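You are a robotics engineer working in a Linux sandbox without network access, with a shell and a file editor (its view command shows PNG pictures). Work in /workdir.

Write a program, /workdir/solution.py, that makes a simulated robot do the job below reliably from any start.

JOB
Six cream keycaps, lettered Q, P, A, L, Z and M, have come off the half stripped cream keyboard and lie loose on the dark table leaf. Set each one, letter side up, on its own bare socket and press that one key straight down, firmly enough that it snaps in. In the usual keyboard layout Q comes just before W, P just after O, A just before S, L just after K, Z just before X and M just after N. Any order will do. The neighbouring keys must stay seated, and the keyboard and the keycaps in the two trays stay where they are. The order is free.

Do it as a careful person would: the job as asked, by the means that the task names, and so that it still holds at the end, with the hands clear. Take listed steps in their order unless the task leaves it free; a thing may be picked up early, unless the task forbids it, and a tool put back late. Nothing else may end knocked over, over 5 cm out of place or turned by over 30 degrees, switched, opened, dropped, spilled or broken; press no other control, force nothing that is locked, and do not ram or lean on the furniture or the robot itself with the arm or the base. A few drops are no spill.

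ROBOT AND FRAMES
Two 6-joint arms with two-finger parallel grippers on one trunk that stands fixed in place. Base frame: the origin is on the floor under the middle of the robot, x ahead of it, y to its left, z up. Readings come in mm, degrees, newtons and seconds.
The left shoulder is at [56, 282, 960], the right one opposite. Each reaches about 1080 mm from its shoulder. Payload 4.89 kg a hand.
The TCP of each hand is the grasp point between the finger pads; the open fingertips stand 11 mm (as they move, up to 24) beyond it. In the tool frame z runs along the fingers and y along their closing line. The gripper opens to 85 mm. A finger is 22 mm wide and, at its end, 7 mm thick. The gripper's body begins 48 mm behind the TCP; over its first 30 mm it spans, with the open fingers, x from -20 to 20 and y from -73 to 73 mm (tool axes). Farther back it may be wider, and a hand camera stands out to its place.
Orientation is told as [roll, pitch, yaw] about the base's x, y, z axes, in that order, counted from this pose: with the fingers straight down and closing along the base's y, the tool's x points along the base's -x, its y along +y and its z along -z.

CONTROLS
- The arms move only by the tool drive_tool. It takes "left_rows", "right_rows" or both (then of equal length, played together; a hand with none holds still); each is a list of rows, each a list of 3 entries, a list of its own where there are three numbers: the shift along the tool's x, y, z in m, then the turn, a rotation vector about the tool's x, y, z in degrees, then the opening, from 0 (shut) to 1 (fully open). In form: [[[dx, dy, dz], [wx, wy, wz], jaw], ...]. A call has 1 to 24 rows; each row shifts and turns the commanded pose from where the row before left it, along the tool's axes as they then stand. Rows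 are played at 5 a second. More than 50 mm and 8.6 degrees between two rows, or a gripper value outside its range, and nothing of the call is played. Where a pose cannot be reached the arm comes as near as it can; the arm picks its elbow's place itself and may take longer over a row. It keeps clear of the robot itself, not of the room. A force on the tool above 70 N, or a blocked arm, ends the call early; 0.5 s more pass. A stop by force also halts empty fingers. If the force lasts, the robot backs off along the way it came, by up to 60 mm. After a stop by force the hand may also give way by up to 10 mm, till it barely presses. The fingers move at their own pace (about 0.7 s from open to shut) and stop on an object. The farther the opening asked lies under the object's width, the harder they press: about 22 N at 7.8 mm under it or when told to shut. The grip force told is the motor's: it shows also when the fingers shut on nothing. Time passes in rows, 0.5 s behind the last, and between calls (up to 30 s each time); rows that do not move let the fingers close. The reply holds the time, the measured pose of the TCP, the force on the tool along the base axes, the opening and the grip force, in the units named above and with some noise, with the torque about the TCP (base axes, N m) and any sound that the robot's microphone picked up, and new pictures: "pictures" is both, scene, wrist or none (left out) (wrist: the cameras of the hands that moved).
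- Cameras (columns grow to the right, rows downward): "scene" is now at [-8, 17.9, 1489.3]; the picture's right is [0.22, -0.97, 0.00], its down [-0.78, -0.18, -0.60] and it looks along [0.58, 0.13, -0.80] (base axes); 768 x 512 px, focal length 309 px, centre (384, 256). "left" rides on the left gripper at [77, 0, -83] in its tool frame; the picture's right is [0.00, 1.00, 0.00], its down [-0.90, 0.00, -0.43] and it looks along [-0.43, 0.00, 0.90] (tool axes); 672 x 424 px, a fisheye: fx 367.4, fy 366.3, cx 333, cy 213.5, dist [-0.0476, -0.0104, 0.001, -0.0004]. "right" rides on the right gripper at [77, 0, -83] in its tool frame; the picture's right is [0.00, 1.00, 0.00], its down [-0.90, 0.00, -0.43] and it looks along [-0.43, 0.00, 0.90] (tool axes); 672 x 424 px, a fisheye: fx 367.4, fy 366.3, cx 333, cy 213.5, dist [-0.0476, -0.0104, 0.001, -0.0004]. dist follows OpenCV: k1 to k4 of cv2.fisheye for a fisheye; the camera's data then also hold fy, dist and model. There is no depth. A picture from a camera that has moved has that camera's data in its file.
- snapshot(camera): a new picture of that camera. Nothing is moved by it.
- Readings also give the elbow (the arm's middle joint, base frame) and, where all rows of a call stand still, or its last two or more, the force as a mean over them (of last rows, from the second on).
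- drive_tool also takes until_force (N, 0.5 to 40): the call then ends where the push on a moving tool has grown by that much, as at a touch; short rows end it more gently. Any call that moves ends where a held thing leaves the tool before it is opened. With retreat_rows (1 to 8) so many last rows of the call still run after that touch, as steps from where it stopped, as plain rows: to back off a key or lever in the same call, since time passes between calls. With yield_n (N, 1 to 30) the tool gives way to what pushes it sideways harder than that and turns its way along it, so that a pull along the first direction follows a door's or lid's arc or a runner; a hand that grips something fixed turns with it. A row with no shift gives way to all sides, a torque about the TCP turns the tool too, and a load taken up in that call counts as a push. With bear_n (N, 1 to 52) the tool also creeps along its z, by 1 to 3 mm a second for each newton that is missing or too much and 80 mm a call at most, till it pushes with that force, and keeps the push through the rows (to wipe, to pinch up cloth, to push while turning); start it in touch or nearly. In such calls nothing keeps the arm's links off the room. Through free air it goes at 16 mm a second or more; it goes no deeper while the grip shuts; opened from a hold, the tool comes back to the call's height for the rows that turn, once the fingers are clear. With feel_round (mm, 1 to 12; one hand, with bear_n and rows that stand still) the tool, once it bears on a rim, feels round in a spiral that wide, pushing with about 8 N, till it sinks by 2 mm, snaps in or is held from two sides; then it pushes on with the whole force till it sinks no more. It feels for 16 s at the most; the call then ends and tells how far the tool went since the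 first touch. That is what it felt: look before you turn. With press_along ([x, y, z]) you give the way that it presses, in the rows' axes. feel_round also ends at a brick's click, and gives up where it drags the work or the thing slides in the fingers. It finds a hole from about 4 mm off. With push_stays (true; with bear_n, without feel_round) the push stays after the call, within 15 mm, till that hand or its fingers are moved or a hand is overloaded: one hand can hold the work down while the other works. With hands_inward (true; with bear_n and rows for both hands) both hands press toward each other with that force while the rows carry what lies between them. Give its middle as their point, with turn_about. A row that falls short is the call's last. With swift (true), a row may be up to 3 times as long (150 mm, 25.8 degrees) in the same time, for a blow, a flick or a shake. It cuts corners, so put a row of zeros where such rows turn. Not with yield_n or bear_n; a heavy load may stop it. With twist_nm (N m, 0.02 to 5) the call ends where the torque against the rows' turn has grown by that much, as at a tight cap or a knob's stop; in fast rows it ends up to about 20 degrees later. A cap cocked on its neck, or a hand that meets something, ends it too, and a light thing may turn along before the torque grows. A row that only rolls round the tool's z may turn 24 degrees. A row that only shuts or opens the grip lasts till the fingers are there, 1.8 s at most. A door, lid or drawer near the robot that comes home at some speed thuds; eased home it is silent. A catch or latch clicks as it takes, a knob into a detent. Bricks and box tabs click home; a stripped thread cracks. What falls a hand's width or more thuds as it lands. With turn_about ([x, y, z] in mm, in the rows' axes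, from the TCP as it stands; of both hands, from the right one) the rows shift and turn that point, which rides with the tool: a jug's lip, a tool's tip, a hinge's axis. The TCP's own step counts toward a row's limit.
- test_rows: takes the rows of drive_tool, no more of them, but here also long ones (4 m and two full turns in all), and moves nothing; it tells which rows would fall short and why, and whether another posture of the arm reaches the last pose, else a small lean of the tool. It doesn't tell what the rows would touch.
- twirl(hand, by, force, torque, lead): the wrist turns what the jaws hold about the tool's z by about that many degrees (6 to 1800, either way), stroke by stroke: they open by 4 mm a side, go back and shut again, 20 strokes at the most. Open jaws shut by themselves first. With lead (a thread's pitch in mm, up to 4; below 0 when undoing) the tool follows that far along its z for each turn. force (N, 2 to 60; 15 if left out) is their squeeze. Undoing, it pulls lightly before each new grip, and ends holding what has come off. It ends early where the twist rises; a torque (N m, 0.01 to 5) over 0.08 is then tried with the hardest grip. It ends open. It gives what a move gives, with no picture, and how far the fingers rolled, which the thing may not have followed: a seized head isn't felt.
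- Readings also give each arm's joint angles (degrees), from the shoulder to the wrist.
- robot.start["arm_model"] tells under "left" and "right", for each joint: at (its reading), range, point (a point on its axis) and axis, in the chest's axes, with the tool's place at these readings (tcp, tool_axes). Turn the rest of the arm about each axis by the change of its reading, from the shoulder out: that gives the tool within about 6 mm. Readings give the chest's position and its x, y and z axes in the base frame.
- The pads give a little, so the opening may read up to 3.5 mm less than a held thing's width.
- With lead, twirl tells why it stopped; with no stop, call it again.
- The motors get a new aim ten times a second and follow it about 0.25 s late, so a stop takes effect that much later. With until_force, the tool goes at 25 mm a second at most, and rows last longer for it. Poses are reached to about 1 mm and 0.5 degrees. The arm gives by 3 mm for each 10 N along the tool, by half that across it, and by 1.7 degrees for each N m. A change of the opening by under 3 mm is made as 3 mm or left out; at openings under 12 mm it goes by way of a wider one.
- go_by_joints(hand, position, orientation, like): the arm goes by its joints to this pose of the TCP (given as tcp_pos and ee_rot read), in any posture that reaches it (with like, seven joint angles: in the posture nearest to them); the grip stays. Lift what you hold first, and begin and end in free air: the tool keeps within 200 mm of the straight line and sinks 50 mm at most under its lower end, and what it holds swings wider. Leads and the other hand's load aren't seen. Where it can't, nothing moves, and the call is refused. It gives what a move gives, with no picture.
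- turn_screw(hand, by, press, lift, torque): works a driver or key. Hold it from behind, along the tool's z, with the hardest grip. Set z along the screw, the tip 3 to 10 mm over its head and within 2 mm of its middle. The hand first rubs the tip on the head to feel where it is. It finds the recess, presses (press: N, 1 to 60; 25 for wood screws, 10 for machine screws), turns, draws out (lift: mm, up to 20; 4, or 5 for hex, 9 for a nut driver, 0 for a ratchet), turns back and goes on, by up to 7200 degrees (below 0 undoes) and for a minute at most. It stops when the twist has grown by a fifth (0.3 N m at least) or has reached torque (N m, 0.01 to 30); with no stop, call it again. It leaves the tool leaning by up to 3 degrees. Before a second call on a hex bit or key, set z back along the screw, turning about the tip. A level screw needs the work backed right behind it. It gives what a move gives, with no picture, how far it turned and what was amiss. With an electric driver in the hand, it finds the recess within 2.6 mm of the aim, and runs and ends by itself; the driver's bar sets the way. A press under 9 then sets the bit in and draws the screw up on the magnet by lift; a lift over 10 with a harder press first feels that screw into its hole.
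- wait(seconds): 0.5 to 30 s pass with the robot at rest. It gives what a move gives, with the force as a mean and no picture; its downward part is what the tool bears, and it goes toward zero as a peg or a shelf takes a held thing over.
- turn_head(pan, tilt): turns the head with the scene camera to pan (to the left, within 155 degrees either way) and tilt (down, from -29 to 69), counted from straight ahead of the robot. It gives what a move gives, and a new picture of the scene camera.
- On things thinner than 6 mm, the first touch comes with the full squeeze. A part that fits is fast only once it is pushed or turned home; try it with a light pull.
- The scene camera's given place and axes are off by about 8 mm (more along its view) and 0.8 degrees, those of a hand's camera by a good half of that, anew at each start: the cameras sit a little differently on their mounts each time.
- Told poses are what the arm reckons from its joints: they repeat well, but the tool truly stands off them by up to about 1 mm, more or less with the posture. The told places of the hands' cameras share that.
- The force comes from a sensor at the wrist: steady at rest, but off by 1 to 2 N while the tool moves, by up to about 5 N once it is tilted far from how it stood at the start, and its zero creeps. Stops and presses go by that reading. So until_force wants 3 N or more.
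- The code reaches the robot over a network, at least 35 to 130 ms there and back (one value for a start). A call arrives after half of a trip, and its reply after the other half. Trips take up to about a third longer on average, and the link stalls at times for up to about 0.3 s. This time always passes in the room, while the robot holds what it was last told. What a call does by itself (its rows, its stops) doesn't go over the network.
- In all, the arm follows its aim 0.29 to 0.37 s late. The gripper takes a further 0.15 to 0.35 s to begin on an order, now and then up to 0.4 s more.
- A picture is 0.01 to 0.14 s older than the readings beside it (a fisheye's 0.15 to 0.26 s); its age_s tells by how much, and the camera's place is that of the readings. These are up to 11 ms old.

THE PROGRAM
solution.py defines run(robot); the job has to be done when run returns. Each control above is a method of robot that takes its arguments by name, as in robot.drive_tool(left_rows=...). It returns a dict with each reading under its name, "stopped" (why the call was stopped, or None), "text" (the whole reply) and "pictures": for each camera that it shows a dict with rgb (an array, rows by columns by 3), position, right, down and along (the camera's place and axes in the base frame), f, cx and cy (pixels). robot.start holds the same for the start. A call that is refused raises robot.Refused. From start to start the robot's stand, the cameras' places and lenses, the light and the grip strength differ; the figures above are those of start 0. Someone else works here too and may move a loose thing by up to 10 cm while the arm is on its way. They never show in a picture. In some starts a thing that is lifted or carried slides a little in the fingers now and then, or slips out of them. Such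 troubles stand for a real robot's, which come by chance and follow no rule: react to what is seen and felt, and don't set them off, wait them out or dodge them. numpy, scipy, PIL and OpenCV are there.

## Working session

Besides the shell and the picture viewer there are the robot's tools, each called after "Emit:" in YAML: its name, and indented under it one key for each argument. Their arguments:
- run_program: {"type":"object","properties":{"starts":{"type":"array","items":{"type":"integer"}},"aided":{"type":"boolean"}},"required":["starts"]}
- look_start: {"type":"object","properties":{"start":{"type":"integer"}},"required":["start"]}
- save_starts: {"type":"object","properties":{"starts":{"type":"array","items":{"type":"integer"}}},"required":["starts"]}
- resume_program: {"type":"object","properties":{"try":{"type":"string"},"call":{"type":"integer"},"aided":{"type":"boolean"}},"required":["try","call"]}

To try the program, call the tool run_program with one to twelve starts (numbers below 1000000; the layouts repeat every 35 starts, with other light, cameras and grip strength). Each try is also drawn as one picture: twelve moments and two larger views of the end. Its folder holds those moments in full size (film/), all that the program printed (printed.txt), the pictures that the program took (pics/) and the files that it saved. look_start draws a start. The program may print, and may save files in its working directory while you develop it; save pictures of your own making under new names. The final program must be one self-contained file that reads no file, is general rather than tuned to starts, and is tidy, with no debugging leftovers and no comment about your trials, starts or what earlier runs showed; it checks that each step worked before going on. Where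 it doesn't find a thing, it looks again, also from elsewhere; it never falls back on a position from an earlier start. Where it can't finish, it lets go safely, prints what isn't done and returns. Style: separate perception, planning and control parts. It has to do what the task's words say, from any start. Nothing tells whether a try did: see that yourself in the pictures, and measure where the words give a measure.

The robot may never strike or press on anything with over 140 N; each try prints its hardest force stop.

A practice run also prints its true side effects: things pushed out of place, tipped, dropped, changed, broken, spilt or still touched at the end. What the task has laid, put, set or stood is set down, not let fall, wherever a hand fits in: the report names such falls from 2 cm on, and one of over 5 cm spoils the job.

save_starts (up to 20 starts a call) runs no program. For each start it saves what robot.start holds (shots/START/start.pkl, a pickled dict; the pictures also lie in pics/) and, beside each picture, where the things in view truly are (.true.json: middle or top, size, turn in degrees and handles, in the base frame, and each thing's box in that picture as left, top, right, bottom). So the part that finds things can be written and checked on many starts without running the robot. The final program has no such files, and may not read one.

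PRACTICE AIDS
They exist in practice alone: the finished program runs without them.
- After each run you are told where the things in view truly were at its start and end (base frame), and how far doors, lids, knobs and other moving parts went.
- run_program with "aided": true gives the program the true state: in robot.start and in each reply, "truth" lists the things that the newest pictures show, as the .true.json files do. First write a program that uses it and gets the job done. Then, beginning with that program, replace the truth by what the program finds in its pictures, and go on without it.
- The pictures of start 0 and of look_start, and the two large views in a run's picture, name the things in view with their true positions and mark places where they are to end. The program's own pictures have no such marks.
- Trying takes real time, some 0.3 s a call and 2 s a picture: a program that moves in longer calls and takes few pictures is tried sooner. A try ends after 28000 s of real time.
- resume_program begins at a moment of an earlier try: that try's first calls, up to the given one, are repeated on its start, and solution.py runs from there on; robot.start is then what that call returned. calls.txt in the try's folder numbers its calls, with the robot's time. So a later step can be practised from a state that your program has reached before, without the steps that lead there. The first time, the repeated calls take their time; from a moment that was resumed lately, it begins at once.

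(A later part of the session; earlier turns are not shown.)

```bash
cd /workdir && ls -la . src dev runs && cat src/a_geometry.py src/b_models.py
```

```text
.:
total 36
drwxr-xr-x  8 agent agent 4096 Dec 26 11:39 .
drwxr-xr-x 22 root  root  4096 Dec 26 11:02 ..
drwxr-xr-x  2 agent agent 4096 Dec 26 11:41 dev
drwxr-xr-x  2 agent agent 4096 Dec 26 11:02 pics
drwxr-xr-x 13 agent agent 4096 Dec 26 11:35 runs
drwxr-xr-x 27 agent agent 4096 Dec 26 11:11 shots
-rw-r--r--  1 agent agent 2958 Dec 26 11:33 solution.py
drwxr-xr-x  2 agent agent 4096 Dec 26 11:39 src
drwxr-xr-x  3 agent agent 4096 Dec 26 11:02 start0

dev:
total 41724
drwxr-xr-x 2 agent agent     4096 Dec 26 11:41 .
drwxr-xr-x 8 agent agent     4096 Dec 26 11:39 ..
-rw-r--r-- 1 agent agent 25569871 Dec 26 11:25 V.pkl
-rw-r--r-- 1 agent agent 13691266 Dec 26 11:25 W.pkl
-rw-r--r-- 1 agent agent     4033 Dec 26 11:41 cal.pkl
-rw-r--r-- 1 agent agent     1751 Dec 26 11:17 exp_head.py
-rw-r--r-- 1 agent agent     1785 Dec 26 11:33 exp_head2.py
-rw-r--r-- 1 agent agent     1684 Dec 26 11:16 geo.py
-rw-r--r-- 1 agent agent   473450 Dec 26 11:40 m.png
-rw-r--r-- 1 agent agent  2916952 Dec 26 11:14 m2.png
-rw-r--r-- 1 agent agent      458 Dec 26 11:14 mont.py
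-rw-r--r-- 1 agent agent     4886 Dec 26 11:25 rings.py
-rw-r--r-- 1 agent agent      857 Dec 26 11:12 summ.py
-rw-r--r-- 1 agent agent     1077 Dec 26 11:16 t1.py
-rw-r--r-- 1 agent agent     1113 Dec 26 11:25 t2.py
-rw-r--r-- 1 agent agent      700 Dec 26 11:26 t3.py
-rw-r--r-- 1 agent agent      773 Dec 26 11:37 t4.py
-rw-r--r-- 1 agent agent     1569 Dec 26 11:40 t5.py
-rw-r--r-- 1 agent agent      803 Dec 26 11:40 t6.py

runs:
total 52
drwxr-xr-x 13 agent agent 4096 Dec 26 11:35 .
drwxr-xr-x  8 agent agent 4096 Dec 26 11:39 ..
drwxr-xr-x  4 agent agent 4096 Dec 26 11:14 003_start0
drwxr-xr-x  3 agent agent 4096 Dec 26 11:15 004_start1
drwxr-xr-x  4 agent agent 4096 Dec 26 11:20 005_start0
drwxr-xr-x  4 agent agent 4096 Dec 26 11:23 006_start0
drwxr-xr-x  4 agent agent 4096 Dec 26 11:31 007_start0
drwxr-xr-x  4 agent agent 4096 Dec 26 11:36 008_start1
drwxr-xr-x  4 agent agent 4096 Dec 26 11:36 008_start10
drwxr-xr-x  4 agent agent 4096 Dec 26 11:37 008_start2
drwxr-xr-x  4 agent agent 4096 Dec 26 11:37 008_start3
drwxr-xr-x  4 agent agent 4096 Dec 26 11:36 008_start5
drwxr-xr-x  4 agent agent 4096 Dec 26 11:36 008_start9

src:
total 28
drwxr-xr-x 2 agent agent 4096 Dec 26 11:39 .
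drwxr-xr-x 8 agent agent 4096 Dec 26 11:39 ..
-rw-r--r-- 1 agent agent 4798 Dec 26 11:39 a_geometry.py
-rw-r--r-- 1 agent agent 1829 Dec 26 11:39 b_models.py
-rw-r--r-- 1 agent agent 7121 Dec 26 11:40 c_keyboard.py
"""Put the loose keycaps Q, P, A, L, Z and M back on their sockets and press them home.

Parts: geometry, models of the things, perception, planning, control, and the job itself.
Lengths are in mm and poses in the base frame unless said otherwise.
"""
from dataclasses import dataclass
from functools import lru_cache

import cv2
import numpy as np
from scipy.optimize import least_squares
from scipy.spatial.transform import Rotation

# ---------------------------------------------------------------------------------------------
# Geometry
# ---------------------------------------------------------------------------------------------

UP = np.array([0.0, 0.0, 1.0])
FINGERS_DOWN = np.diag([-1.0, 1.0, -1.0])


def turn(x=0.0, y=0.0, z=0.0):
    """Rotation matrix of a rotation vector in degrees."""
    return Rotation.from_rotvec([x, y, z], degrees=True).as_matrix()


def turn_vector(matrix):
    return Rotation.from_matrix(matrix).as_rotvec(degrees=True)


def tool_axes(roll=0.0, pitch=0.0, yaw=0.0):
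    return Rotation.from_euler("xyz", [roll, pitch, yaw], degrees=True).as_matrix() @ FINGERS_DOWN


def wrap(angle, period=360.0):
    return (angle + period / 2) % period - period / 2


def norm(vector):
    return float(np.linalg.norm(vector))


def grid(xs, ys, z=0.0):
    """Points of a plane, rows along ys and columns along xs."""
    x, y = np.meshgrid(xs, ys)
    return np.stack([x, y, np.full_like(x, z, dtype=float)], axis=-1)


class Pose:
    """A frame: its origin p and its axes, the columns of R."""

    def __init__(self, p=(0.0, 0.0, 0.0), R=None):
        self.p = np.array(p, float)
        self.R = np.eye(3) if R is None else R

    def __call__(self, points):
        return np.asarray(points, float) @ self.R.T + self.p

    def __matmul__(self, other):
        return Pose(self(other.p), self.R @ other.R)

    def inverse(self):
        return Pose(-self.p @ self.R, self.R.T)

    def changed(self, change):
        """Shifted and turned in its own axes by six numbers (mm, degrees)."""
        return self @ Pose(change[:3], turn(*change[3:]))

    def along(self, x=0.0, y=0.0, z=0.0):
        """Shifted along its own axes."""
        return Pose(self([x, y, z]), self.R)

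    def plus(self, shift):
        """Shifted along the outer axes."""
        return Pose(self.p + shift, self.R)

    @property
    def heading(self):
        return float(np.degrees(np.arctan2(self.R[1, 0], self.R[0, 0])))

    @property
    def tilt(self):
        return float(np.degrees(np.arccos(np.clip(self.R[2, 2], -1, 1))))


class View:
    """A picture with its camera. `mount` is the camera's true pose within its told one."""

    def __init__(self, picture, mount=Pose()):
        axes = np.column_stack([picture["right"], picture["down"], picture["along"]])
        self.told = Pose(picture["position"], Rotation.from_matrix(axes).as_matrix())
        self.camera = self.told @ mount
        self.gray = picture["rgb"].astype(np.float32).mean(axis=2)
        self.focal = np.array([picture["f"], picture.get("fy", picture["f"])], float)
        self.centre = np.array([picture["cx"], picture["cy"]], float)
        self.fisheye = picture.get("dist") if picture.get("model") == "fisheye" else None

    def project(self, points):
        local = self.camera.inverse()(points)
        radius = np.hypot(local[..., 0], local[..., 1]) + 1e-9
        angle = np.arctan2(radius, local[..., 2])
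        if self.fisheye is None:
            spread = np.tan(np.minimum(angle, 1.5))
        else:
            angle = np.minimum(angle, 1.4)
            spread = angle * np.polyval([*self.fisheye[::-1], 1.0], angle * angle)
        return local[..., :2] * (spread / radius)[..., None] * self.focal + self.centre

    def shows(self, points, margin=2):
        """Which points lie in the picture, away from its dark corners."""
        pixels = self.project(points)
        size = np.array(self.gray.shape[::-1])
        inside = np.all((pixels >= margin) & (pixels < size - 1 - margin), axis=-1)
        if self.fisheye is None:
            return inside
        return inside & (np.linalg.norm(pixels - self.centre, axis=-1) < 0.535 * size[0] - margin)

    def at_pixels(self, pixels):
        pixels = pixels.astype(np.float32)
        return cv2.remap(self.gray, pixels[..., 0], pixels[..., 1], cv2.INTER_CUBIC,
                         borderMode=cv2.BORDER_REPLICATE)

    def at_points(self, points):
        """The brightness at a grid of points in space."""
        return self.at_pixels(self.project(points))

    def lean(self, frame, point=(0.0, 0.0, 0.0)):
        """How far, in the frame's plane, a thing seems shifted for each mm that it is raised."""
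        sight = np.asarray(point) - frame.inverse()(self.camera.p)
        return sight[:2] / -sight[2]


# ---------------------------------------------------------------------------------------------
# Models of the keyboard, the keycaps and the hand
# ---------------------------------------------------------------------------------------------
# Keyboard and cap frames: x to the typist's right, y away from the typist, z up. The keyboard's
# origin lies amid its sockets, level with their rims; a cap's lies in the middle of its foot.

PITCH = 19.05
MIDDLE_COLUMN = 6.7
LETTER_ROWS = {1: (1.4, "QWERTYUIOP"), 0: (1.65, "ASDFGHJKL"), -1: (2.1, "ZXCVBNM")}
OTHER_COLUMNS = {2: (*range(13), 13.1), 1: (0.1, 11.4, 12.4), 0: (0.3, 10.65, 11.65, 13.0),
                 -1: (0.55, 9.1, 10.1, 11.1, 12.8),
                 -2: (0.1, 1.35, 2.6, 6.3, 10.0, 11.2, 12.4, 13.4)}
LOOSE = "QAZPLM"


def key_place(column, row):
    return np.array([(column - MIDDLE_COLUMN) * PITCH, row * PITCH, 0.0])


KEYS = {letter: key_place(first + i, row)
        for row, (first, letters) in LETTER_ROWS.items() for i, letter in enumerate(letters)}
BARE_SOCKETS = np.array([key_place(column, row)
                         for row, columns in OTHER_COLUMNS.items() for column in columns])
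SOCKET_RADII = (4.6, 5.9)
CASE = ((-148.0, -56.0), (148.0, 87.0))
WELL = ((-139.0, -48.0), (139.0, 70.0))
CASE_TOP = 2.0
KEYBOARD_SLOPE = 5.0
KEYBOARD_HEIGHT = 21.6          # of its origin over the table

CAP_HEIGHT = 10.0
CAP_FOOT = np.array([[-9, -9, 0], [9, -9, 0], [9, 9, 0], [-9, 9, 0]], float)
CAP_TOP = np.array([[x, y, CAP_HEIGHT]
                    for x, y in ((-6.5, -6.5), (6.5, -6.5), (6.5, 7.7), (-6.5, 7.7))])
CAP_CORNERS = np.vstack([CAP_FOOT, CAP_TOP])
CAP_FACES = [(3, 2, 1, 0), (4, 5, 6, 7), (0, 1, 5, 4), (1, 2, 6, 5), (2, 3, 7, 6), (3, 0, 4, 7)]
CAP_PROUD = 1.2                 # a cap that only rests on its socket stands this much higher
```

```bash
cd /workdir && cat src/c_keyboard.py && cat dev/t5.py && cat dev/mont.py
```

```text
# ---------------------------------------------------------------------------------------------
# Perception: the keyboard and the hand cameras' mounts
# ---------------------------------------------------------------------------------------------

def detail(image, width):
    """The image less its blur: free of shading and glare."""
    return image - cv2.GaussianBlur(image, (0, 0), width)


def best_match(image, template):
    """Score and sub-pixel shift of the template's best place, from the image's middle."""
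    scores = np.nan_to_num(cv2.matchTemplate(image, template, cv2.TM_CCOEFF_NORMED))
    row, column = np.unravel_index(scores.argmax(), scores.shape)
    place = np.array([refined_peak(scores[row], column), refined_peak(scores[:, column], row)])
    return float(scores[row, column]), place - (np.array(scores.shape[::-1]) - 1) / 2


def refined_peak(values, index):
    if not 0 < index < len(values) - 1:
        return float(index)
    before, peak, after = values[index - 1:index + 2]
    return index + 0.5 * (before - after) / min(before + after - 2 * peak, -1e-9)


def steps(half, step):
    count = int(round(half / step))
    return np.arange(-count, count + 1) * step


def rim_shape(x, y, softness):
    """1 on the eight-sided rim of a socket at the origin, 0 off it."""
    radius = np.maximum(np.maximum(abs(x), abs(y)), (abs(x) + abs(y)) / 1.53)
    inner, outer = SOCKET_RADII
    return (np.clip((outer - radius) / softness + 0.5, 0, 1)
            * np.clip((radius - inner) / softness + 0.5, 0, 1)).astype(np.float32)


def even_contrast(image, step):
    """The image's detail, brought to about the same strength everywhere."""
    fine = detail(image, 10 / step)
    strength = cv2.GaussianBlur(np.abs(fine), (0, 0), 14 / step)
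    return fine / (strength + 0.5 * strength.mean() + 1e-6)


@lru_cache(maxsize=None)
def case_sketch():
    """The stripped keyboard on the dark table at 1 mm a pixel, and its lowest corner."""
    low, high = np.array(CASE[0]) - 12, np.array(CASE[1]) + (12, 0)
    points = grid(np.arange(low[0], high[0] + 1), np.arange(low[1], high[1] + 1))[..., :2]
    sketch = np.full(points.shape[:2], 0.15, np.float32)
    for (corner, opposite), shade in ((CASE, 0.8), (WELL, 0.35)):
        sketch[np.all((points >= corner) & (points <= opposite), axis=-1)] = shade
    for x, y, _ in BARE_SOCKETS:
        sketch += 0.6 * rim_shape(points[..., 0] - x, points[..., 1] - y, 1.0)
    return sketch, low


def keyboard_template(view, pose, step):
    """The keyboard with its seated keys as this view would show it, and the template's middle."""
    sketch, low = case_sketch()
    sketch = sketch.copy()
    for corners, shade in ((CAP_CORNERS, 0.55), (CAP_TOP, 1.0)):
        for letter in KEYS.keys() - set(LOOSE):
            place = KEYS[letter]
            outline = place[:2] + corners[:, :2] + corners[:, 2:] * view.lean(pose, place) - low
            cv2.fillConvexPoly(sketch, cv2.convexHull(outline.round().astype(np.int32)), shade)
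    small = cv2.GaussianBlur(sketch, (0, 0), 0.6 * step)[::step, ::step]
    middle = low + (np.array(small.shape[::-1]) - 1) * step / 2
    return even_contrast(small, step), np.append(middle, 0.0)


def match_keyboard(view, guess, reach, rises, turns, step):
    """(score, pose) within `reach` of a guess for each listed rise and turn; the best first."""
    matches = []
    sight = guess.p - view.camera.p
    for angle in turns:
        turned = Pose(guess.p, turn(z=angle) @ guess.R)
        template, middle = keyboard_template(view, turned, step)
        xs, ys = ((np.arange(count) - (count - 1) / 2) * step
                  for count in np.array(template.shape[::-1]) + 2 * int(reach / step))
        for rise in rises:
            frame = turned.plus(sight * rise / sight[2])
            points = frame(grid(xs, ys) + middle)
            image = even_contrast(cv2.GaussianBlur(view.at_points(points), (0, 0), 0.5), step)
            score, shift = best_match(image * view.shows(points), template)
            matches.append((score, frame.along(*shift * step)))
    return sorted(matches, key=lambda match: -match[0])


def search_keyboard(view):
    """The keyboard's rough pose anywhere ahead of the robot at table height, or None."""
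    ahead = Pose((750, 0, 800), turn(z=-90) @ turn(x=KEYBOARD_SLOPE))
    for turns in (steps(24, 4), steps(180, 4)):
        matches = [match_keyboard(view, pose, 20, steps(30, 10), steps(2, 2), 2)[0]
                   for _, pose in match_keyboard(view, ahead, 450, steps(150, 30), turns, 4)[:8]]
        score, pose = max(matches, key=lambda match: match[0])
        if score > 0.45:
            return pose
    return None


RIM_STEP = 0.25
RIM_TEMPLATE = detail(cv2.GaussianBlur(
    rim_shape(*np.meshgrid(steps(8, RIM_STEP), steps(8, RIM_STEP)), RIM_STEP), (0, 0), 1.2), 5)


def fit_sockets(view, guess):
    """How many bare sockets' rims fit a pose near the guess, and that exact pose."""
    pose = guess
    for reach in (4.0, 2.0, 1.25):
        around = grid(steps(8 + reach, RIM_STEP), steps(8 + reach, RIM_STEP))
        places, pixels = [], []
        for place in BARE_SOCKETS[view.shows(pose(BARE_SOCKETS), 14)]:
            image = detail(view.at_points(pose(place + around)), 5)
            score, shift = best_match(image, RIM_TEMPLATE)
            if score > 0.55:
                places.append(place)
                pixels.append(view.project(pose(place + np.append(shift * RIM_STEP, 0))))
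        if len(places) < 4:
            return 0, guess

        def errors(change):
            moved = pose.changed(change)
            return np.append(view.project(moved(places)) - pixels,
                             0.2 * turn_vector(guess.R.T @ moved.R))

        pose = pose.changed(least_squares(errors, np.zeros(6), loss="soft_l1", f_scale=0.4).x)
    misses = np.linalg.norm(view.project(pose(places)) - pixels, axis=1)
    return int(np.sum(misses < 0.8)), pose


def see_keyboard(view, guess, reach=120, rises=(0,), turns=(0,)):
    """The keyboard's exact pose, at the guess or where its outline matches; else None."""
    guesses = [guess]
    matched = match_keyboard(view, guess, reach, rises, turns, 2)[0][1]
    if norm(matched.p - guess.p) > 2 or len(turns) > 1:
        guesses.append(matched)
    count, pose = max((fit_sockets(view, each) for each in guesses), key=lambda fit: fit[0])
    expected = np.sum(view.shows(pose(BARE_SOCKETS), 14))
    return pose if count >= max(7, 0.4 * expected) else None


def solve_mount(sightings):
    """From (told camera pose, keyboard seen in the camera's frame): mount, keyboard, misfit."""
    marks = np.array([[x, y, 0.0] for x in (-80, 80) for y in (-50, 50)])
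    start = sightings[0][0] @ sightings[0][1]

    def errors(change):
        mount, keyboard = Pose().changed(change[:6]), start.changed(change[6:])
        return np.ravel([(told @ mount @ seen)(marks) - keyboard(marks)
                         for told, seen in sightings])

    fit = least_squares(errors, np.zeros(12))
    return Pose().changed(fit.x[:6]), start.changed(fit.x[6:]), float(np.abs(fit.fun).max())


import pickle,time,sys
for f in ('a_geometry','b_models','c_keyboard'): exec(open(f'src/{f}.py').read())
np.set_printoptions(suppress=True,precision=2,linewidth=170)
out={}
for s in (1,2,3,5,9,10):
    l=pickle.load(open(f'runs/008_start{s}/log.pkl','rb'))
    pics=[(h,r) for t,h,r in l if r.get('pictures')]
    t0=time.time();v=View(pics[0][1]['pictures']['scene']);kb=search_keyboard(v)
    print(s,'scene',kb.p,round(kb.heading,1),round(match_keyboard(v,kb,10,[0],[0],2)[0][0],2),round(time.time()-t0,1),'s')
    for i0,h in ((1,'left'),(15,'right')):
        t0=time.time()
        v=View(pics[i0][1]['pictures'][h]);k=see_keyboard(v,kb,80,steps(72,8),steps(4,2))
        print('  ',h,k.p,fit_sockets(v,k)[0],round(time.time()-t0,1),end='')
        S=[];scs=[]
        for _,r in pics[i0+1:i0+7]:
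            v=View(r['pictures'][h]);kk=see_keyboard(v,k,30,steps(8,4))
            if kk is None: print('fail');continue
            scs.append((fit_sockets(v,kk)[0],int(np.sum(v.shows(kk(BARE_SOCKETS), 14)))))
            S.append((v.told,v.camera.inverse()@kk))
        m,k,e=solve_mount(S)
        print(scs,'\n        mount',m.p,turn_vector(m.R),'kb',k.p,round(k.heading,2),round(k.tilt,2),'e',round(e,2),round(time.time()-t0,1))
        out[s,h]=(m.p,m.R,k.p,k.R)
pickle.dump(out,open('dev/cal.pkl','wb'))
for s in range(25):
    st=pickle.load(open(f'shots/{s}/start.pkl','rb'));v=View(st['pictures']['scene']);kb=search_keyboard(v)
    print(s,kb and (kb.p-[828,(50,-50,0)[s%3],801]).round(),kb and round(match_keyboard(v,kb,10,[0],[0],2)[0][0],2),end='; ')
import sys,cv2,numpy as np
out=sys.argv[1]; cols=int(sys.argv[2]); fs=sys.argv[3:]
ims=[]
for f in fs:
    im=cv2.imread(f)
    if 'scene' not in f and im.shape[:2]==(424,672): im=im[::-1,::-1].copy()
    im=cv2.resize(im,(672,424))
    cv2.putText(im,f.split('/')[-1],(5,15),0,0.5,(0,255,255),1)
    ims.append(im)
while len(ims)%cols: ims.append(np.zeros_like(ims[0]))
cv2.imwrite(out,np.vstack([np.hstack(ims[i:i+cols]) for i in range(0,len(ims),cols)]))
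```

```bash
cd /workdir && cat solution.py && cat dev/exp_head2.py
```

```text
import numpy as np, pickle
from scipy.spatial.transform import Rotation as Rot
R0=np.diag([-1.,1,-1])
np.set_printoptions(suppress=True,precision=2)
def rot(rpy): return Rot.from_euler('xyz',rpy,degrees=True).as_matrix()@R0
LOG=[]
class H:
    def __init__(s,robot,side):
        s.r=robot;s.side=side;s.last=robot.start;s.jaw=1.0;s.cp,s.cR=s.pose()
    def pose(s): return np.array(s.last[s.side+'_tcp_pos']),rot(s.last[s.side+'_ee_rot'])
    def show(s,tag):
        l=s.last;h=s.side
        extra=[x for x in l['text'].split('\n') if ':' not in x or not any(x.startswith(k) for k in ('time','left_','right_','chest','head','left joints','right joints'))]
        print(tag,'->',l[h+'_tcp_pos'],l[h+'_ee_rot'],'F',l.get(h+'_mean force',l[h+'_contact_force']),'M',l[h+'_moment'],'op',l[h+'_opening'],l[h+'_finger_force'],l['stopped'],l['time'],extra)
        LOG.append((tag,h,l))
    def rows(s,rows,tag='rows',**kw):
        s.last=s.r.drive_tool(**{s.side+'_rows':rows},**kw);s.show(tag);return s.last
    def rel(s,d,n=1,still=2,tag=None,**kw):
        return s.rows([[[x/1000/n for x in d],[0,0,0],s.jaw]]*n+[[[0,0,0],[0,0,0],s.jaw]]*still,tag or f'rel{d}',**kw)
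    def go(s,p,R,jaw=None,step=40,still=2,**kw):
        if jaw is not None: s.jaw=jaw
        p0,Ra=s.cp,s.cR; p=np.array(p,float);s.cp,s.cR=p,R
        w=Rot.from_matrix(Ra.T@R).as_rotvec()
        n=int(max(1,np.ceil(np.linalg.norm(p-p0)/step),np.ceil(np.degrees(np.linalg.norm(w))/8)))
        rows=[];Rc=Ra
        for i in range(n):
            rows.append([list(Rc.T@(p-p0)/n/1000),list(np.degrees(w/n)),s.jaw]);Rc=Rc@Rot.from_rotvec(w/n).as_matrix()
        rows+=[[[0,0,0],[0,0,0],s.jaw]]*still
        return s.rows(rows,f'go{p}',**kw)
    def wait(s,t):
        s.last=s.r.wait(seconds=t);s.show('wait')
def run(robot):
    L=H(robot,'left');Rr=H(robot,'right')
    ky=[t for t in robot.start['truth'] if 'keyboard' in t['name']][0]['centre'][1]
    V=rot([0,0,0])
    L.go([600,400,1030],V);Rr.go([600,-400,1030],V)
    r=robot.turn_head(pan=0,tilt=42);LOG.append(('head','scene',r))
    for h,sg,caps in ((L,1,[(730,230),(790,300),(850,230)]),(Rr,-1,[(730,-230),(790,-330),(850,-230)])):
        h.go([800,ky+60*sg,1000],rot([0,-10,0]),pictures='wrist')
        for p,rpy in [([830,ky+30*sg,890],[0,-5,0]),([850,ky+30*sg,870],[0,-28,0]),([820,ky-20*sg,870],[-25*sg,-5,0]),([820,ky+70*sg,870],[25*sg,-5,0]),([820,ky+10*sg,880],[0,0,80*sg]),([820,ky+10*sg,880],[0,0,-80*sg])]:
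            h.go(p,rot(rpy),pictures='wrist')
        h.go([820,ky+270*sg,960],rot([0,-5,0]),pictures='wrist')
        for x,y in caps:
            h.go([x+15,y+ky,850],V,jaw=.35,pictures='wrist')
            h.go([x,y+ky,825],V,jaw=.35,pictures='wrist')
        h.go([x,y+ky,900],V)
        h.go([600,400*sg,1030],V)
    for d in ([-.1,0,0],[-.3,.2,.2],[-.25,.55,.2]):
        r=robot.test_rows(right_rows=[[d,[0,0,0],1]]);print({k:v for k,v in r.items()})
    pickle.dump(LOG,open('log.pkl','wb'))
import numpy as np, pickle
from scipy.spatial.transform import Rotation as Rot
R0=np.diag([-1.,1,-1])
np.set_printoptions(suppress=True,precision=2)
def rot(rpy): return Rot.from_euler('xyz',rpy,degrees=True).as_matrix()@R0
LOG=[]
class H:
    def __init__(s,robot,side):
        s.r=robot;s.side=side;s.last=robot.start;s.jaw=1.0;s.cp,s.cR=s.pose()
    def pose(s): return np.array(s.last[s.side+'_tcp_pos']),rot(s.last[s.side+'_ee_rot'])
    def show(s,tag):
        l=s.last;h=s.side
        extra=[x for x in l['text'].split('\n') if ':' not in x or not any(x.startswith(k) for k in ('time','left_','right_','chest','head','left joints','right joints'))]
        print(tag,'->',l[h+'_tcp_pos'],l[h+'_ee_rot'],'F',l.get(h+'_mean force',l[h+'_contact_force']),'M',l[h+'_moment'],'op',l[h+'_opening'],l[h+'_finger_force'],l['stopped'],l['time'],extra)
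        LOG.append((tag,h,l))
    def rows(s,rows,tag='rows',**kw):
        s.last=s.r.drive_tool(**{s.side+'_rows':rows},**kw);s.show(tag);return s.last
    def rel(s,d,n=1,still=2,tag=None,**kw):
        return s.rows([[[x/1000/n for x in d],[0,0,0],s.jaw]]*n+[[[0,0,0],[0,0,0],s.jaw]]*still,tag or f'rel{d}',**kw)
    def go(s,p,R,jaw=None,step=40,still=2,**kw):
        if jaw is not None: s.jaw=jaw
        p0,Ra=s.cp,s.cR; p=np.array(p,float);s.cp,s.cR=p,R
        w=Rot.from_matrix(Ra.T@R).as_rotvec()
        n=int(max(1,np.ceil(np.linalg.norm(p-p0)/step),np.ceil(np.degrees(np.linalg.norm(w))/8)))
        rows=[];Rc=Ra
        for i in range(n):
            rows.append([list(Rc.T@(p-p0)/n/1000),list(np.degrees(w/n)),s.jaw]);Rc=Rc@Rot.from_rotvec(w/n).as_matrix()
        rows+=[[[0,0,0],[0,0,0],s.jaw]]*still
        return s.rows(rows,f'go{p}',**kw)
    def wait(s,t):
        s.last=s.r.wait(seconds=t);s.show('wait')
```

```bash
cd /workdir && ls runs/008_start1 runs/008_start1/pics runs/007_start0 runs/007_start0/pics && cat runs/007_start0/printed.txt | cut -c1-260 | head -90
```

```text
runs/007_start0:
calls.txt
film
film.png
log.pkl
pics
printed.txt
solution.py

runs/007_start0/pics:
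000_left.json
000_left.png
000_right.json
000_right.png
000_scene.json
000_scene.png
005_left.json
005_left.png
006_left.json
006_left.png
010_left.json
010_left.png
013_left.json
013_left.png
016_left.json
016_left.png
022_left.json
022_left.png
027_left.json
027_left.png
028_left.json
028_left.png
034_left.json
034_left.png
036_left.json
036_left.png
039_left.json
039_left.png
044_left.json
044_left.png
047_left.json
047_left.png
053_left.json
053_left.png
058_left.json
058_left.png
061_left.json
061_left.png
068_left.json
068_left.png
069_left.json
069_left.png
073_left.json
073_left.png
080_left.json
080_left.png
083_left.json
083_left.png
089_left.json
089_left.png
094_left.json
094_left.png
096_left.json
096_left.png

runs/008_start1:
calls.txt
film
film.png
log.pkl
pics
printed.txt
solution.py

runs/008_start1/pics:
000_left.json
000_left.png
000_right.json
000_right.png
000_scene.json
000_scene.png
003_scene.json
003_scene.png
004_left.json
004_left.png
005_left.json
005_left.png
007_left.json
007_left.png
008_left.json
008_left.png
009_left.json
009_left.png
011_left.json
011_left.png
012_left.json
012_left.png
014_left.json
014_left.png
015_left.json
015_left.png
017_left.json
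017_left.png
018_left.json
018_left.png
019_left.json
019_left.png
020_left.json
020_left.png
022_left.json
022_left.png
026_right.json
026_right.png
027_right.json
027_right.png
028_right.json
028_right.png
030_right.json
030_right.png
031_right.json
031_right.png
032_right.json
032_right.png
034_right.json
034_right.png
036_right.json
036_right.png
037_right.json
037_right.png
039_right.json
039_right.png
040_right.json
040_right.png
041_right.json
041_right.png
042_right.json
042_right.png
044_right.json
044_right.png
===== A
go[790. 350. 860.] -> [790.0, 349.9, 860.2] [0.0, 0.0, 0.0] F [0.45, 0.27, -0.4] M [-0.04, -0.01, -0.01] op 29.6 0.1 None 2.6 []
go[790. 350. 816.] -> [790.0, 350.0, 816.1] [0.0, 0.0, 0.0] F [0.03, -0.1, 0.12] M [0.01, -0.02, 0.0] op 29.6 0.1 None 4.1 []
go[790.  350.  811.7] -> [790.3, 349.9, 812.1] [0.0, 0.0, 0.0] F [-0.03, -0.39, 0.46] M [0.04, -0.01, 0.01] op 29.6 0.0 None 5.3 []
rel[0, 0, 0] -> [790.4, 349.9, 810.7] [0.0, 0.0, 0.0] F [0.27, -0.4, 0.27] M [0.07, 0.03, 0.01] op 13.3 21.9 None 7.5 []
go[790. 350. 860.] -> [789.9, 350.6, 860.9] [0.0, 0.0, 0.0] F [-0.93, -0.06, -0.1] M [-0.03, -0.13, -0.02] op 13.3 22.0 None 9.0 []
[([790.0, 351.0, 835.0], 0, -90.0, [830.0, 840.0])]
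go[822.85 146.1  857.09] -> [822.4, 145.7, 857.1] [0.1, -5.1, 0.1] F [0.61, -0.53, 0.1] M [0.01, 0.15, 0.0] op 13.3 21.9 None 11.2 []
go[824.5  146.1  838.16] -> [824.8, 146.0, 837.9] [0.1, -5.1, 0.1] F [0.25, -0.29, -0.16] M [0.03, 0.03, 0.02] op 13.3 22.3 None 12.5 []
go[824.59 146.1  837.16] -> [824.9, 146.1, 837.0] [0.0, -4.6, -0.4] F [-0.26, -0.68, 0.02] M [0.1, -0.06, 0.01] op 13.3 21.7 None 13.7 []
[([827.0, 146.0, 811.0], 5, -90.0, [805.0, 816.0]), ([827.0, 127.0, 807.0], 5, -90.0, [801.0, 812.0]), ([846.0, 132.0, 808.0], 5, -90.0, [803.0, 814.0])]
rel[0, 0, 0.7] -> [824.9, 146.0, 837.0] [0.0, -4.6, -0.4] F [-0.23, -0.66, 0.05] M [0.05, -0.01, 0.01] op 13.3 21.4 None 14.9 []
cap base above ring 4.809328392141175 tip above nb 1.1093283921412223
rel[0, 0, 0.7] -> [824.9, 146.2, 835.9] [0.0, -4.6, -0.4] F [0.0, -0.07, 0.29] M [-0.05, 0.02, 0.0] op 13.3 21.7 None 16.2 []
cap base above ring 3.7135142242402353 tip above nb 0.013514224240282147
rel[0, 0, 0] -> [824.9, 146.2, 835.9] [0.0, -4.6, -0.4] F [-0.16, 0.09, 0.32] M [-0.01, 0.0, 0.0] op 21.1 0.0 None 18.2 []
[([828.0, 146.0, 808.0], 5, -90.0, [802.0, 814.0]), ([827.0, 127.0, 807.0], 5, -90.0, [801.0, 812.0]), ([846.0, 132.0, 808.0], 5, -90.0, [803.0, 814.0])]
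rel[0, 0, -15] -> [823.4, 145.8, 850.9] [0.0, -4.6, -0.4] F [-0.11, 0.21, 0.52] M [-0.09, 0.07, -0.01] op 21.1 0.1 None 19.5 []
go[822.28 146.1  846.3 ] -> [822.3, 146.7, 846.7] [-0.4, -5.2, 0.1] F [-0.46, -0.42, -0.4] M [0.04, -0.04, 0.01] op 0.0 16.4 None 21.1 []
[([828.0, 146.0, 808.0], 5, -90.0, [802.0, 814.0]), ([827.0, 127.0, 807.0], 5, -90.0, [801.0, 812.0]), ([846.0, 132.0, 808.0], 5, -90.0, [803.0, 814.0])]
go[822.89 146.1  839.32] -> [823.0, 145.6, 838.6] [0.1, -5.1, 0.1] F [-0.24, 0.41, -0.51] M [-0.08, -0.03, -0.01] op 0.0 15.9 None 22.4 []
rel[0, 0, 1] -> [822.8, 145.8, 837.5] [0.1, -5.1, 0.1] F [-0.19, 0.53, -0.29] M [-0.08, -0.06, 0.01] op 0.0 16.2 None 23.6 []
  top above seat 2.09 [([828.0, 146.0, 808.0], 5, -90.0, [802.0, 814.0])]
rel[0, 0, 1] -> [822.8, 145.9, 836.6] [0.1, -5.1, 0.1] F [0.07, 0.65, 0.05] M [-0.1, 0.0, 0.0] op 0.0 16.6 None 24.9 []
  top above seat 1.19 [([828.0, 146.0, 808.0], 5, -90.0, [802.0, 814.0])]
rel[0, 0, 1] -> [822.9, 145.9, 836.4] [0.1, -5.2, 0.1] F [0.14, 0.47, 1.54] M [-0.06, 0.04, 0.0] op 0.0 12.0 None 26.1 []
  top above seat 0.99 [([828.0, 146.0, 808.0], 5, -90.0, [802.0, 814.0])]
rel[0, 0, 1] -> [823.3, 145.9, 836.4] [0.1, -5.1, 0.0] F [-1.34, 0.3, 2.74] M [-0.12, 0.09, 0.0] op 0.0 11.9 None 27.3 []
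  top above seat 0.95 [([828.0, 146.0, 808.0], 5, -90.0, [802.0, 813.0])]
rel[0, 0, 1] -> [823.2, 145.9, 836.3] [0.1, -5.2, 0.1] F [-0.65, 0.55, 4.16] M [-0.06, 0.07, 0.0] op 0.0 12.2 None 28.6 []
  top above seat 0.86 [([828.0, 146.0, 808.0], 5, -90.0, [802.0, 813.0])]
rel[0, 0, 1] -> [823.2, 145.8, 836.2] [0.1, -5.2, 0.1] F [-0.84, 0.73, 5.95] M [-0.07, 0.03, 0.01] op 0.0 12.1 None 29.8 []
  top above seat 0.76 [([828.0, 146.0, 808.0], 5, -90.0, [802.0, 813.0])]
rel[0, 0, 1] -> [823.2, 145.7, 836.1] [0.1, -5.3, 0.1] F [-1.21, 0.81, 7.74] M [-0.08, 0.02, 0.0] op 0.0 12.9 None 31.1 []
  top above seat 0.66 [([828.0, 146.0, 808.0], 5, -90.0, [802.0, 813.0])]
rel[0, 0, 1] -> [823.6, 145.6, 835.1] [0.1, -5.1, 0.0] F [-3.5, 0.66, 8.2] M [-0.05, 0.05, 0.01] op 0.0 11.9 None 32.3 ['heard: snap']
  top above seat -0.37 [([828.0, 146.0, 807.0], 5, -90.0, [801.0, 812.0])]
rel[0, 0, -25] -> [821.4, 146.4, 855.9] [0.1, -5.1, 0.1] F [-0.38, 0.14, 0.08] M [-0.03, -0.06, -0.01] op 0.0 15.9 None 33.8 []
[([828.0, 146.0, 807.0], 5, -90.0, [801.0, 812.0]), ([828.0, 127.0, 807.0], 5, -90.0, [801.0, 812.0]), ([847.0, 131.0, 808.0], 5, -90.0, [803.0, 814.0])]
rel[0, 0, -25] -> [819.4, 145.7, 880.3] [0.1, -5.1, 0.1] F [-0.66, 0.51, -0.19] M [-0.1, -0.11, -0.01] op 0.0 16.2 None 35.0 []
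===== Q
go[730. 280. 860.] -> [730.0, 280.3, 860.4] [0.2, 0.1, 0.0] F [-1.02, 0.28, 0.08] M [0.06, -0.11, 0.0] op 30.0 0.2 None 37.0 []
go[730. 280. 816.] -> [729.5, 279.8, 816.3] [-0.2, 0.0, -0.1] F [-0.19, -0.06, 0.02] M [0.0, -0.06, 0.02] op 30.0 0.1 None 38.5 []
go[730.  280.  811.7] -> [730.3, 280.1, 811.5] [-0.2, 0.0, -0.1] F [0.03, 0.06, -0.1] M [-0.02, 0.01, 0.01] op 30.0 0.1 None 39.7 []
rel[0, 0, 0] -> [730.3, 280.0, 811.7] [0.3, 0.1, -0.1] F [0.02, 0.06, 0.4] M [0.05, -0.04, 0.01] op 13.7 21.5 None 41.8 []
go[730. 280. 860.] -> [730.1, 280.8, 860.0] [-0.2, 0.0, -0.1] F [-0.01, -0.33, -0.22] M [0.03, 0.03, -0.02] op 13.7 21.7 None 43.2 []
[([730.0, 281.0, 834.0], 8, -90.0, [828.0, 840.0])]
go[843.23 150.87 859.88] -> [843.6, 150.5, 860.1] [-0.1, -4.9, 0.4] F [0.43, -0.65, -0.06] M [0.03, 0.01, 0.0] op 13.7 21.9 None 45.3 []
go[844.89 150.87 840.95] -> [845.5, 151.0, 840.9] [0.0, -5.4, -0.1] F [-0.22, -0.65, -0.19] M [0.1, -0.07, 0.02] op 13.7 21.6 None 46.5 []
go[844.97 150.87 839.95] -> [844.5, 150.7, 840.0] [-0.1, -4.9, -0.1] F [-0.83, -0.16, -0.04] M [0.01, -0.18, 0.01] op 13.7 21.4 None 47.7 []
[([847.0, 151.0, 814.0], 9, -91.0, [807.0, 821.0]), ([847.0, 131.0, 808.0], 5, -90.0, [803.0, 814.0]), ([828.0, 146.0, 807.0], 5, -90.0, [801.0, 812.0])]
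rel[0, 0, 0.7] -> [844.4, 150.7, 838.7] [-0.1, -4.9, -0.1] F [-0.83, -0.06, 0.1] M [0.0, -0.07, 0.01] op 13.7 21.9 None 49.0 []
cap base above ring 3.8033223953178563 tip above nb 1.1033223953179032
rel[0, 0, 0.7] -> [844.5, 150.7, 838.8] [-0.1, -4.9, -0.1] F [-0.77, 0.12, 0.27] M [0.02, -0.09, 0.0] op 13.7 21.9 None 50.2 []
cap base above ring 3.894226290852174 tip above nb 1.194226290852221
rel[0, 0, 0.7] -> [844.3, 150.9, 838.0] [-0.1, -4.9, -0.1] F [-0.68, 0.19, 0.12] M [-0.07, -0.04, -0.01] op 13.7 21.6 None 51.5 []
cap base above ring 3.1147016809283556 tip above nb 0.41470168092840254
rel[0, 0, 0] -> [844.3, 150.9, 838.0] [-0.1, -4.9, -0.1] F [-0.69, 0.2, 0.15] M [-0.03, -0.12, -0.01] op 21.5 0.1 None 53.5 []
[([847.0, 150.0, 810.0], 5, -90.0, [804.0, 815.0]), ([847.0, 131.0, 808.0], 5, -90.0, [803.0, 814.0]), ([828.0, 146.0, 807.0], 5, -90.0, [801.0, 812.0])]
rel[0, 0, -15] -> [843.6, 151.4, 852.8] [-0.1, -4.9, -0.1] F [-0.65, -0.27, 0.07] M [0.12, -0.12, 0.01] op 21.1 0.1 None 54.8 []
go[845.25 150.87 848.31] -> [845.1, 150.7, 848.2] [-0.1, -4.9, -0.1] F [-0.37, 0.23, -0.33] M [-0.05, -0.06, 0.0] op 0.0 15.2 None 56.4 []
[([847.0, 150.0, 810.0], 5, -90.0, [804.0, 815.0]), ([847.0, 131.0, 808.0], 5, -90.0, [803.0, 814.0]), ([828.0, 146.0, 807.0], 5, -90.0, [801.0, 812.0])]
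go[845.86 150.87 841.33] -> [846.2, 151.0, 841.5] [0.4, -4.8, 0.3] F [-0.24, 0.18, -0.05] M [-0.02, -0.02, 0.01] op 0.0 15.6 None 57.6 []
rel[0, 0, 1] -> [846.2, 150.7, 840.2] [0.4, -4.8, 0.3] F [-0.27, 0.26, 0.44] M [-0.01, -0.07, 0.01] op 0.0 15.2 None 58.9 []
  top above seat 2.74 [([847.0, 150.0, 810.0], 5, -90.0, [804.0, 815.0])]
rel[0, 0, 1] -> [846.3, 150.9, 839.2] [0.4, -4.8, 0.3] F [-0.25, -0.5, 0.24] M [0.07, -0.02, 0.01] op 0.0 15.5 None 60.1 []
  top above seat 1.74 [([847.0, 150.0, 810.0], 5, -90.0, [804.0, 815.0])]
rel[0, 0, 1] -> [846.2, 150.8, 838.5] [0.4, -4.8, 0.3] F [-0.27, -0.35, 0.63] M [-0.02, -0.03, 0.0] op 0.0 12.4 None 61.3 []
  top above seat 1.05 [([847.0, 150.0, 810.0], 5, -90.0, [804.0, 815.0])]
rel[0, 0, 1] -> [846.1, 150.8, 838.4] [0.4, -4.8, 0.3] F [-0.29, -0.22, 2.31] M [0.04, -0.02, 0.01] op 0.0 11.7 None 62.6 []
  top above seat 0.96 [([847.0, 150.0, 809.0], 5, -90.0, [804.0, 815.0])]
rel[0, 0, 1] -> [846.6, 150.8, 838.3] [0.4, -4.9, 0.3] F [-0.67, -0.51, 4.56] M [0.08, 0.03, 0.02] op 0.0 11.9 None 63.8 []
  top above seat 0.81 [([847.0, 150.0, 809.0], 5, -90.0, [804.0, 815.0])]
rel[0, 0, 1] -> [846.5, 150.8, 838.2] [0.4, -4.9, 0.3] F [-0.48, -0.32, 6.08] M [0.1, 0.0, 0.02] op 0.0 11.9 None 65.1 []
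  top above seat 0.72 [([847.0, 150.0, 809.0], 5, -90.0, [804.0, 815.0])]
rel[0, 0, 1] -> [846.6, 150.7, 838.1] [0.4, -4.9, 0.3] F [-0.85, -0.28, 7.85] M [0.1, 0.06, 0.02] op 0.0 12.3 None 66.3 []
  top above seat 0.61 [([847.0, 150.0, 809.0], 5, -90.0, [804.0, 815.0])]
rel[0, 0, 1] -> [846.6, 150.7, 838.1] [0.4, -4.9, 0.3] F [-0.82, -0.29, 7.98] M [0.09, 0.08, 0.02] op 0.0 12.3 None 67.5 []
  top above seat 0.61 [([847.0, 150.0, 809.0], 5, -90.0, [804.0, 815.0])]
rel[0, 0, 1] -> [846.6, 150.8, 838.0] [0.4, -4.9, 0.3] F [-1.2, -0.12, 9.62] M [0.11, 0.03, 0.02] op 0.0 11.8 None 68.8 []
  top above seat 0.51 [([847.0, 150.0, 809.0], 5, -90.0, [803.0, 815.0])]
rel[0, 0, 1] -> [846.5, 150.8, 837.1] [0.4, -4.9, 0.3] F [-2.44, 0.42, 9.98] M [0.06, -0.05, 0.01] op 0.0 12.3 None 70.0 ['heard: snap']
  top above seat -0.37 [([847.0, 150.0, 808.0], 5, -90.0, [803.0, 814.0])]
rel[0, 0, -25] -> [844.7, 150.7, 856.4] [0.4, -4.8, 0.3] F [-0.37, -0.24, -0.39] M [0.05, -0.05, 0.0] op 0.0 16.2 None 71.5 []
[([847.0, 150.0, 808.0], 5, -90.0, [803.0, 814.0]), ([847.0, 131.0, 808.0], 5, -90.0, [803.0, 814.0]), ([828.0, 146.0, 807.0], 5, -90.0, [801.0, 812.0])]
rel[0, 0, -25] -> [842.9, 150.6, 881.4] [0.4, -4.8, 0.3] F [-0.36, -0.18, 0.25] M [0.04, -0.1, 0.0] op 0.0 15.7 None 72.7 []
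===== L
go[850. 280. 860.] -> [849.6, 280.5, 859.7] [-0.2, -0.4, 0.0] F [-0.5, -0.01, 0.08] M [0.03, -0.09, 0.01] op 30.0 0.0 None 74.5 []
go[850. 280. 816.] -> [849.9, 279.3, 816.2] [0.2, 0.1, 0.0] F [-0.16, -0.33, -0.06] M [0.05, -0.02, 0.01] op 30.0 0.1 None 76.0 []
go[850.  280.  811.7] -> [850.4, 280.3, 811.9] [0.2, 0.1, 0.0] F [-0.41, -0.24, 0.39] M [0.02, -0.06, 0.01] op 30.0 0.1 None 77.2 []
```

View /workdir/start0/pics/000_scene.png

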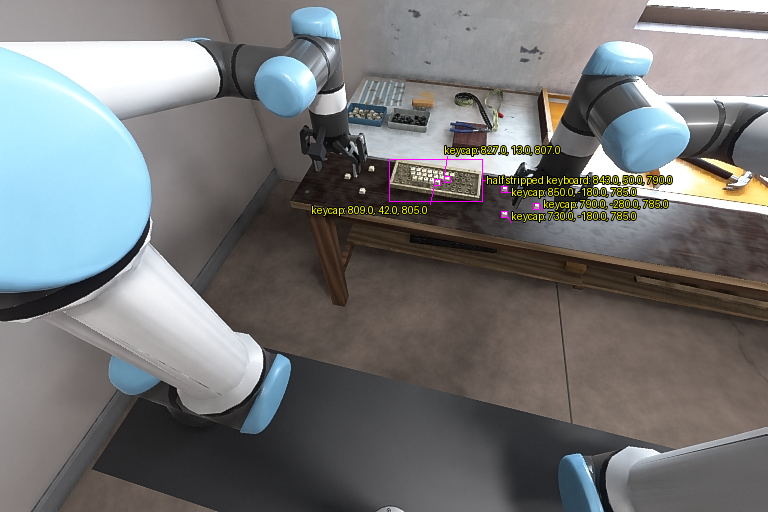

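```bash
cd /workdir && P=runs/008_start1/pics && python dev/mont.py dev/m.png 3 $P/004_left.png $P/005_left.png $P/014_left.png $P/015_left.png $P/017_left.png $P/019_left.png && P=runs/007_start0/pics && python dev/mont.py dev/m2.png 3 $P/005_left.png $P/006_left.png $P/010_left.png $P/013_left.png $P/022_left.png $P/027_left.png
```

```text
(no output)
```

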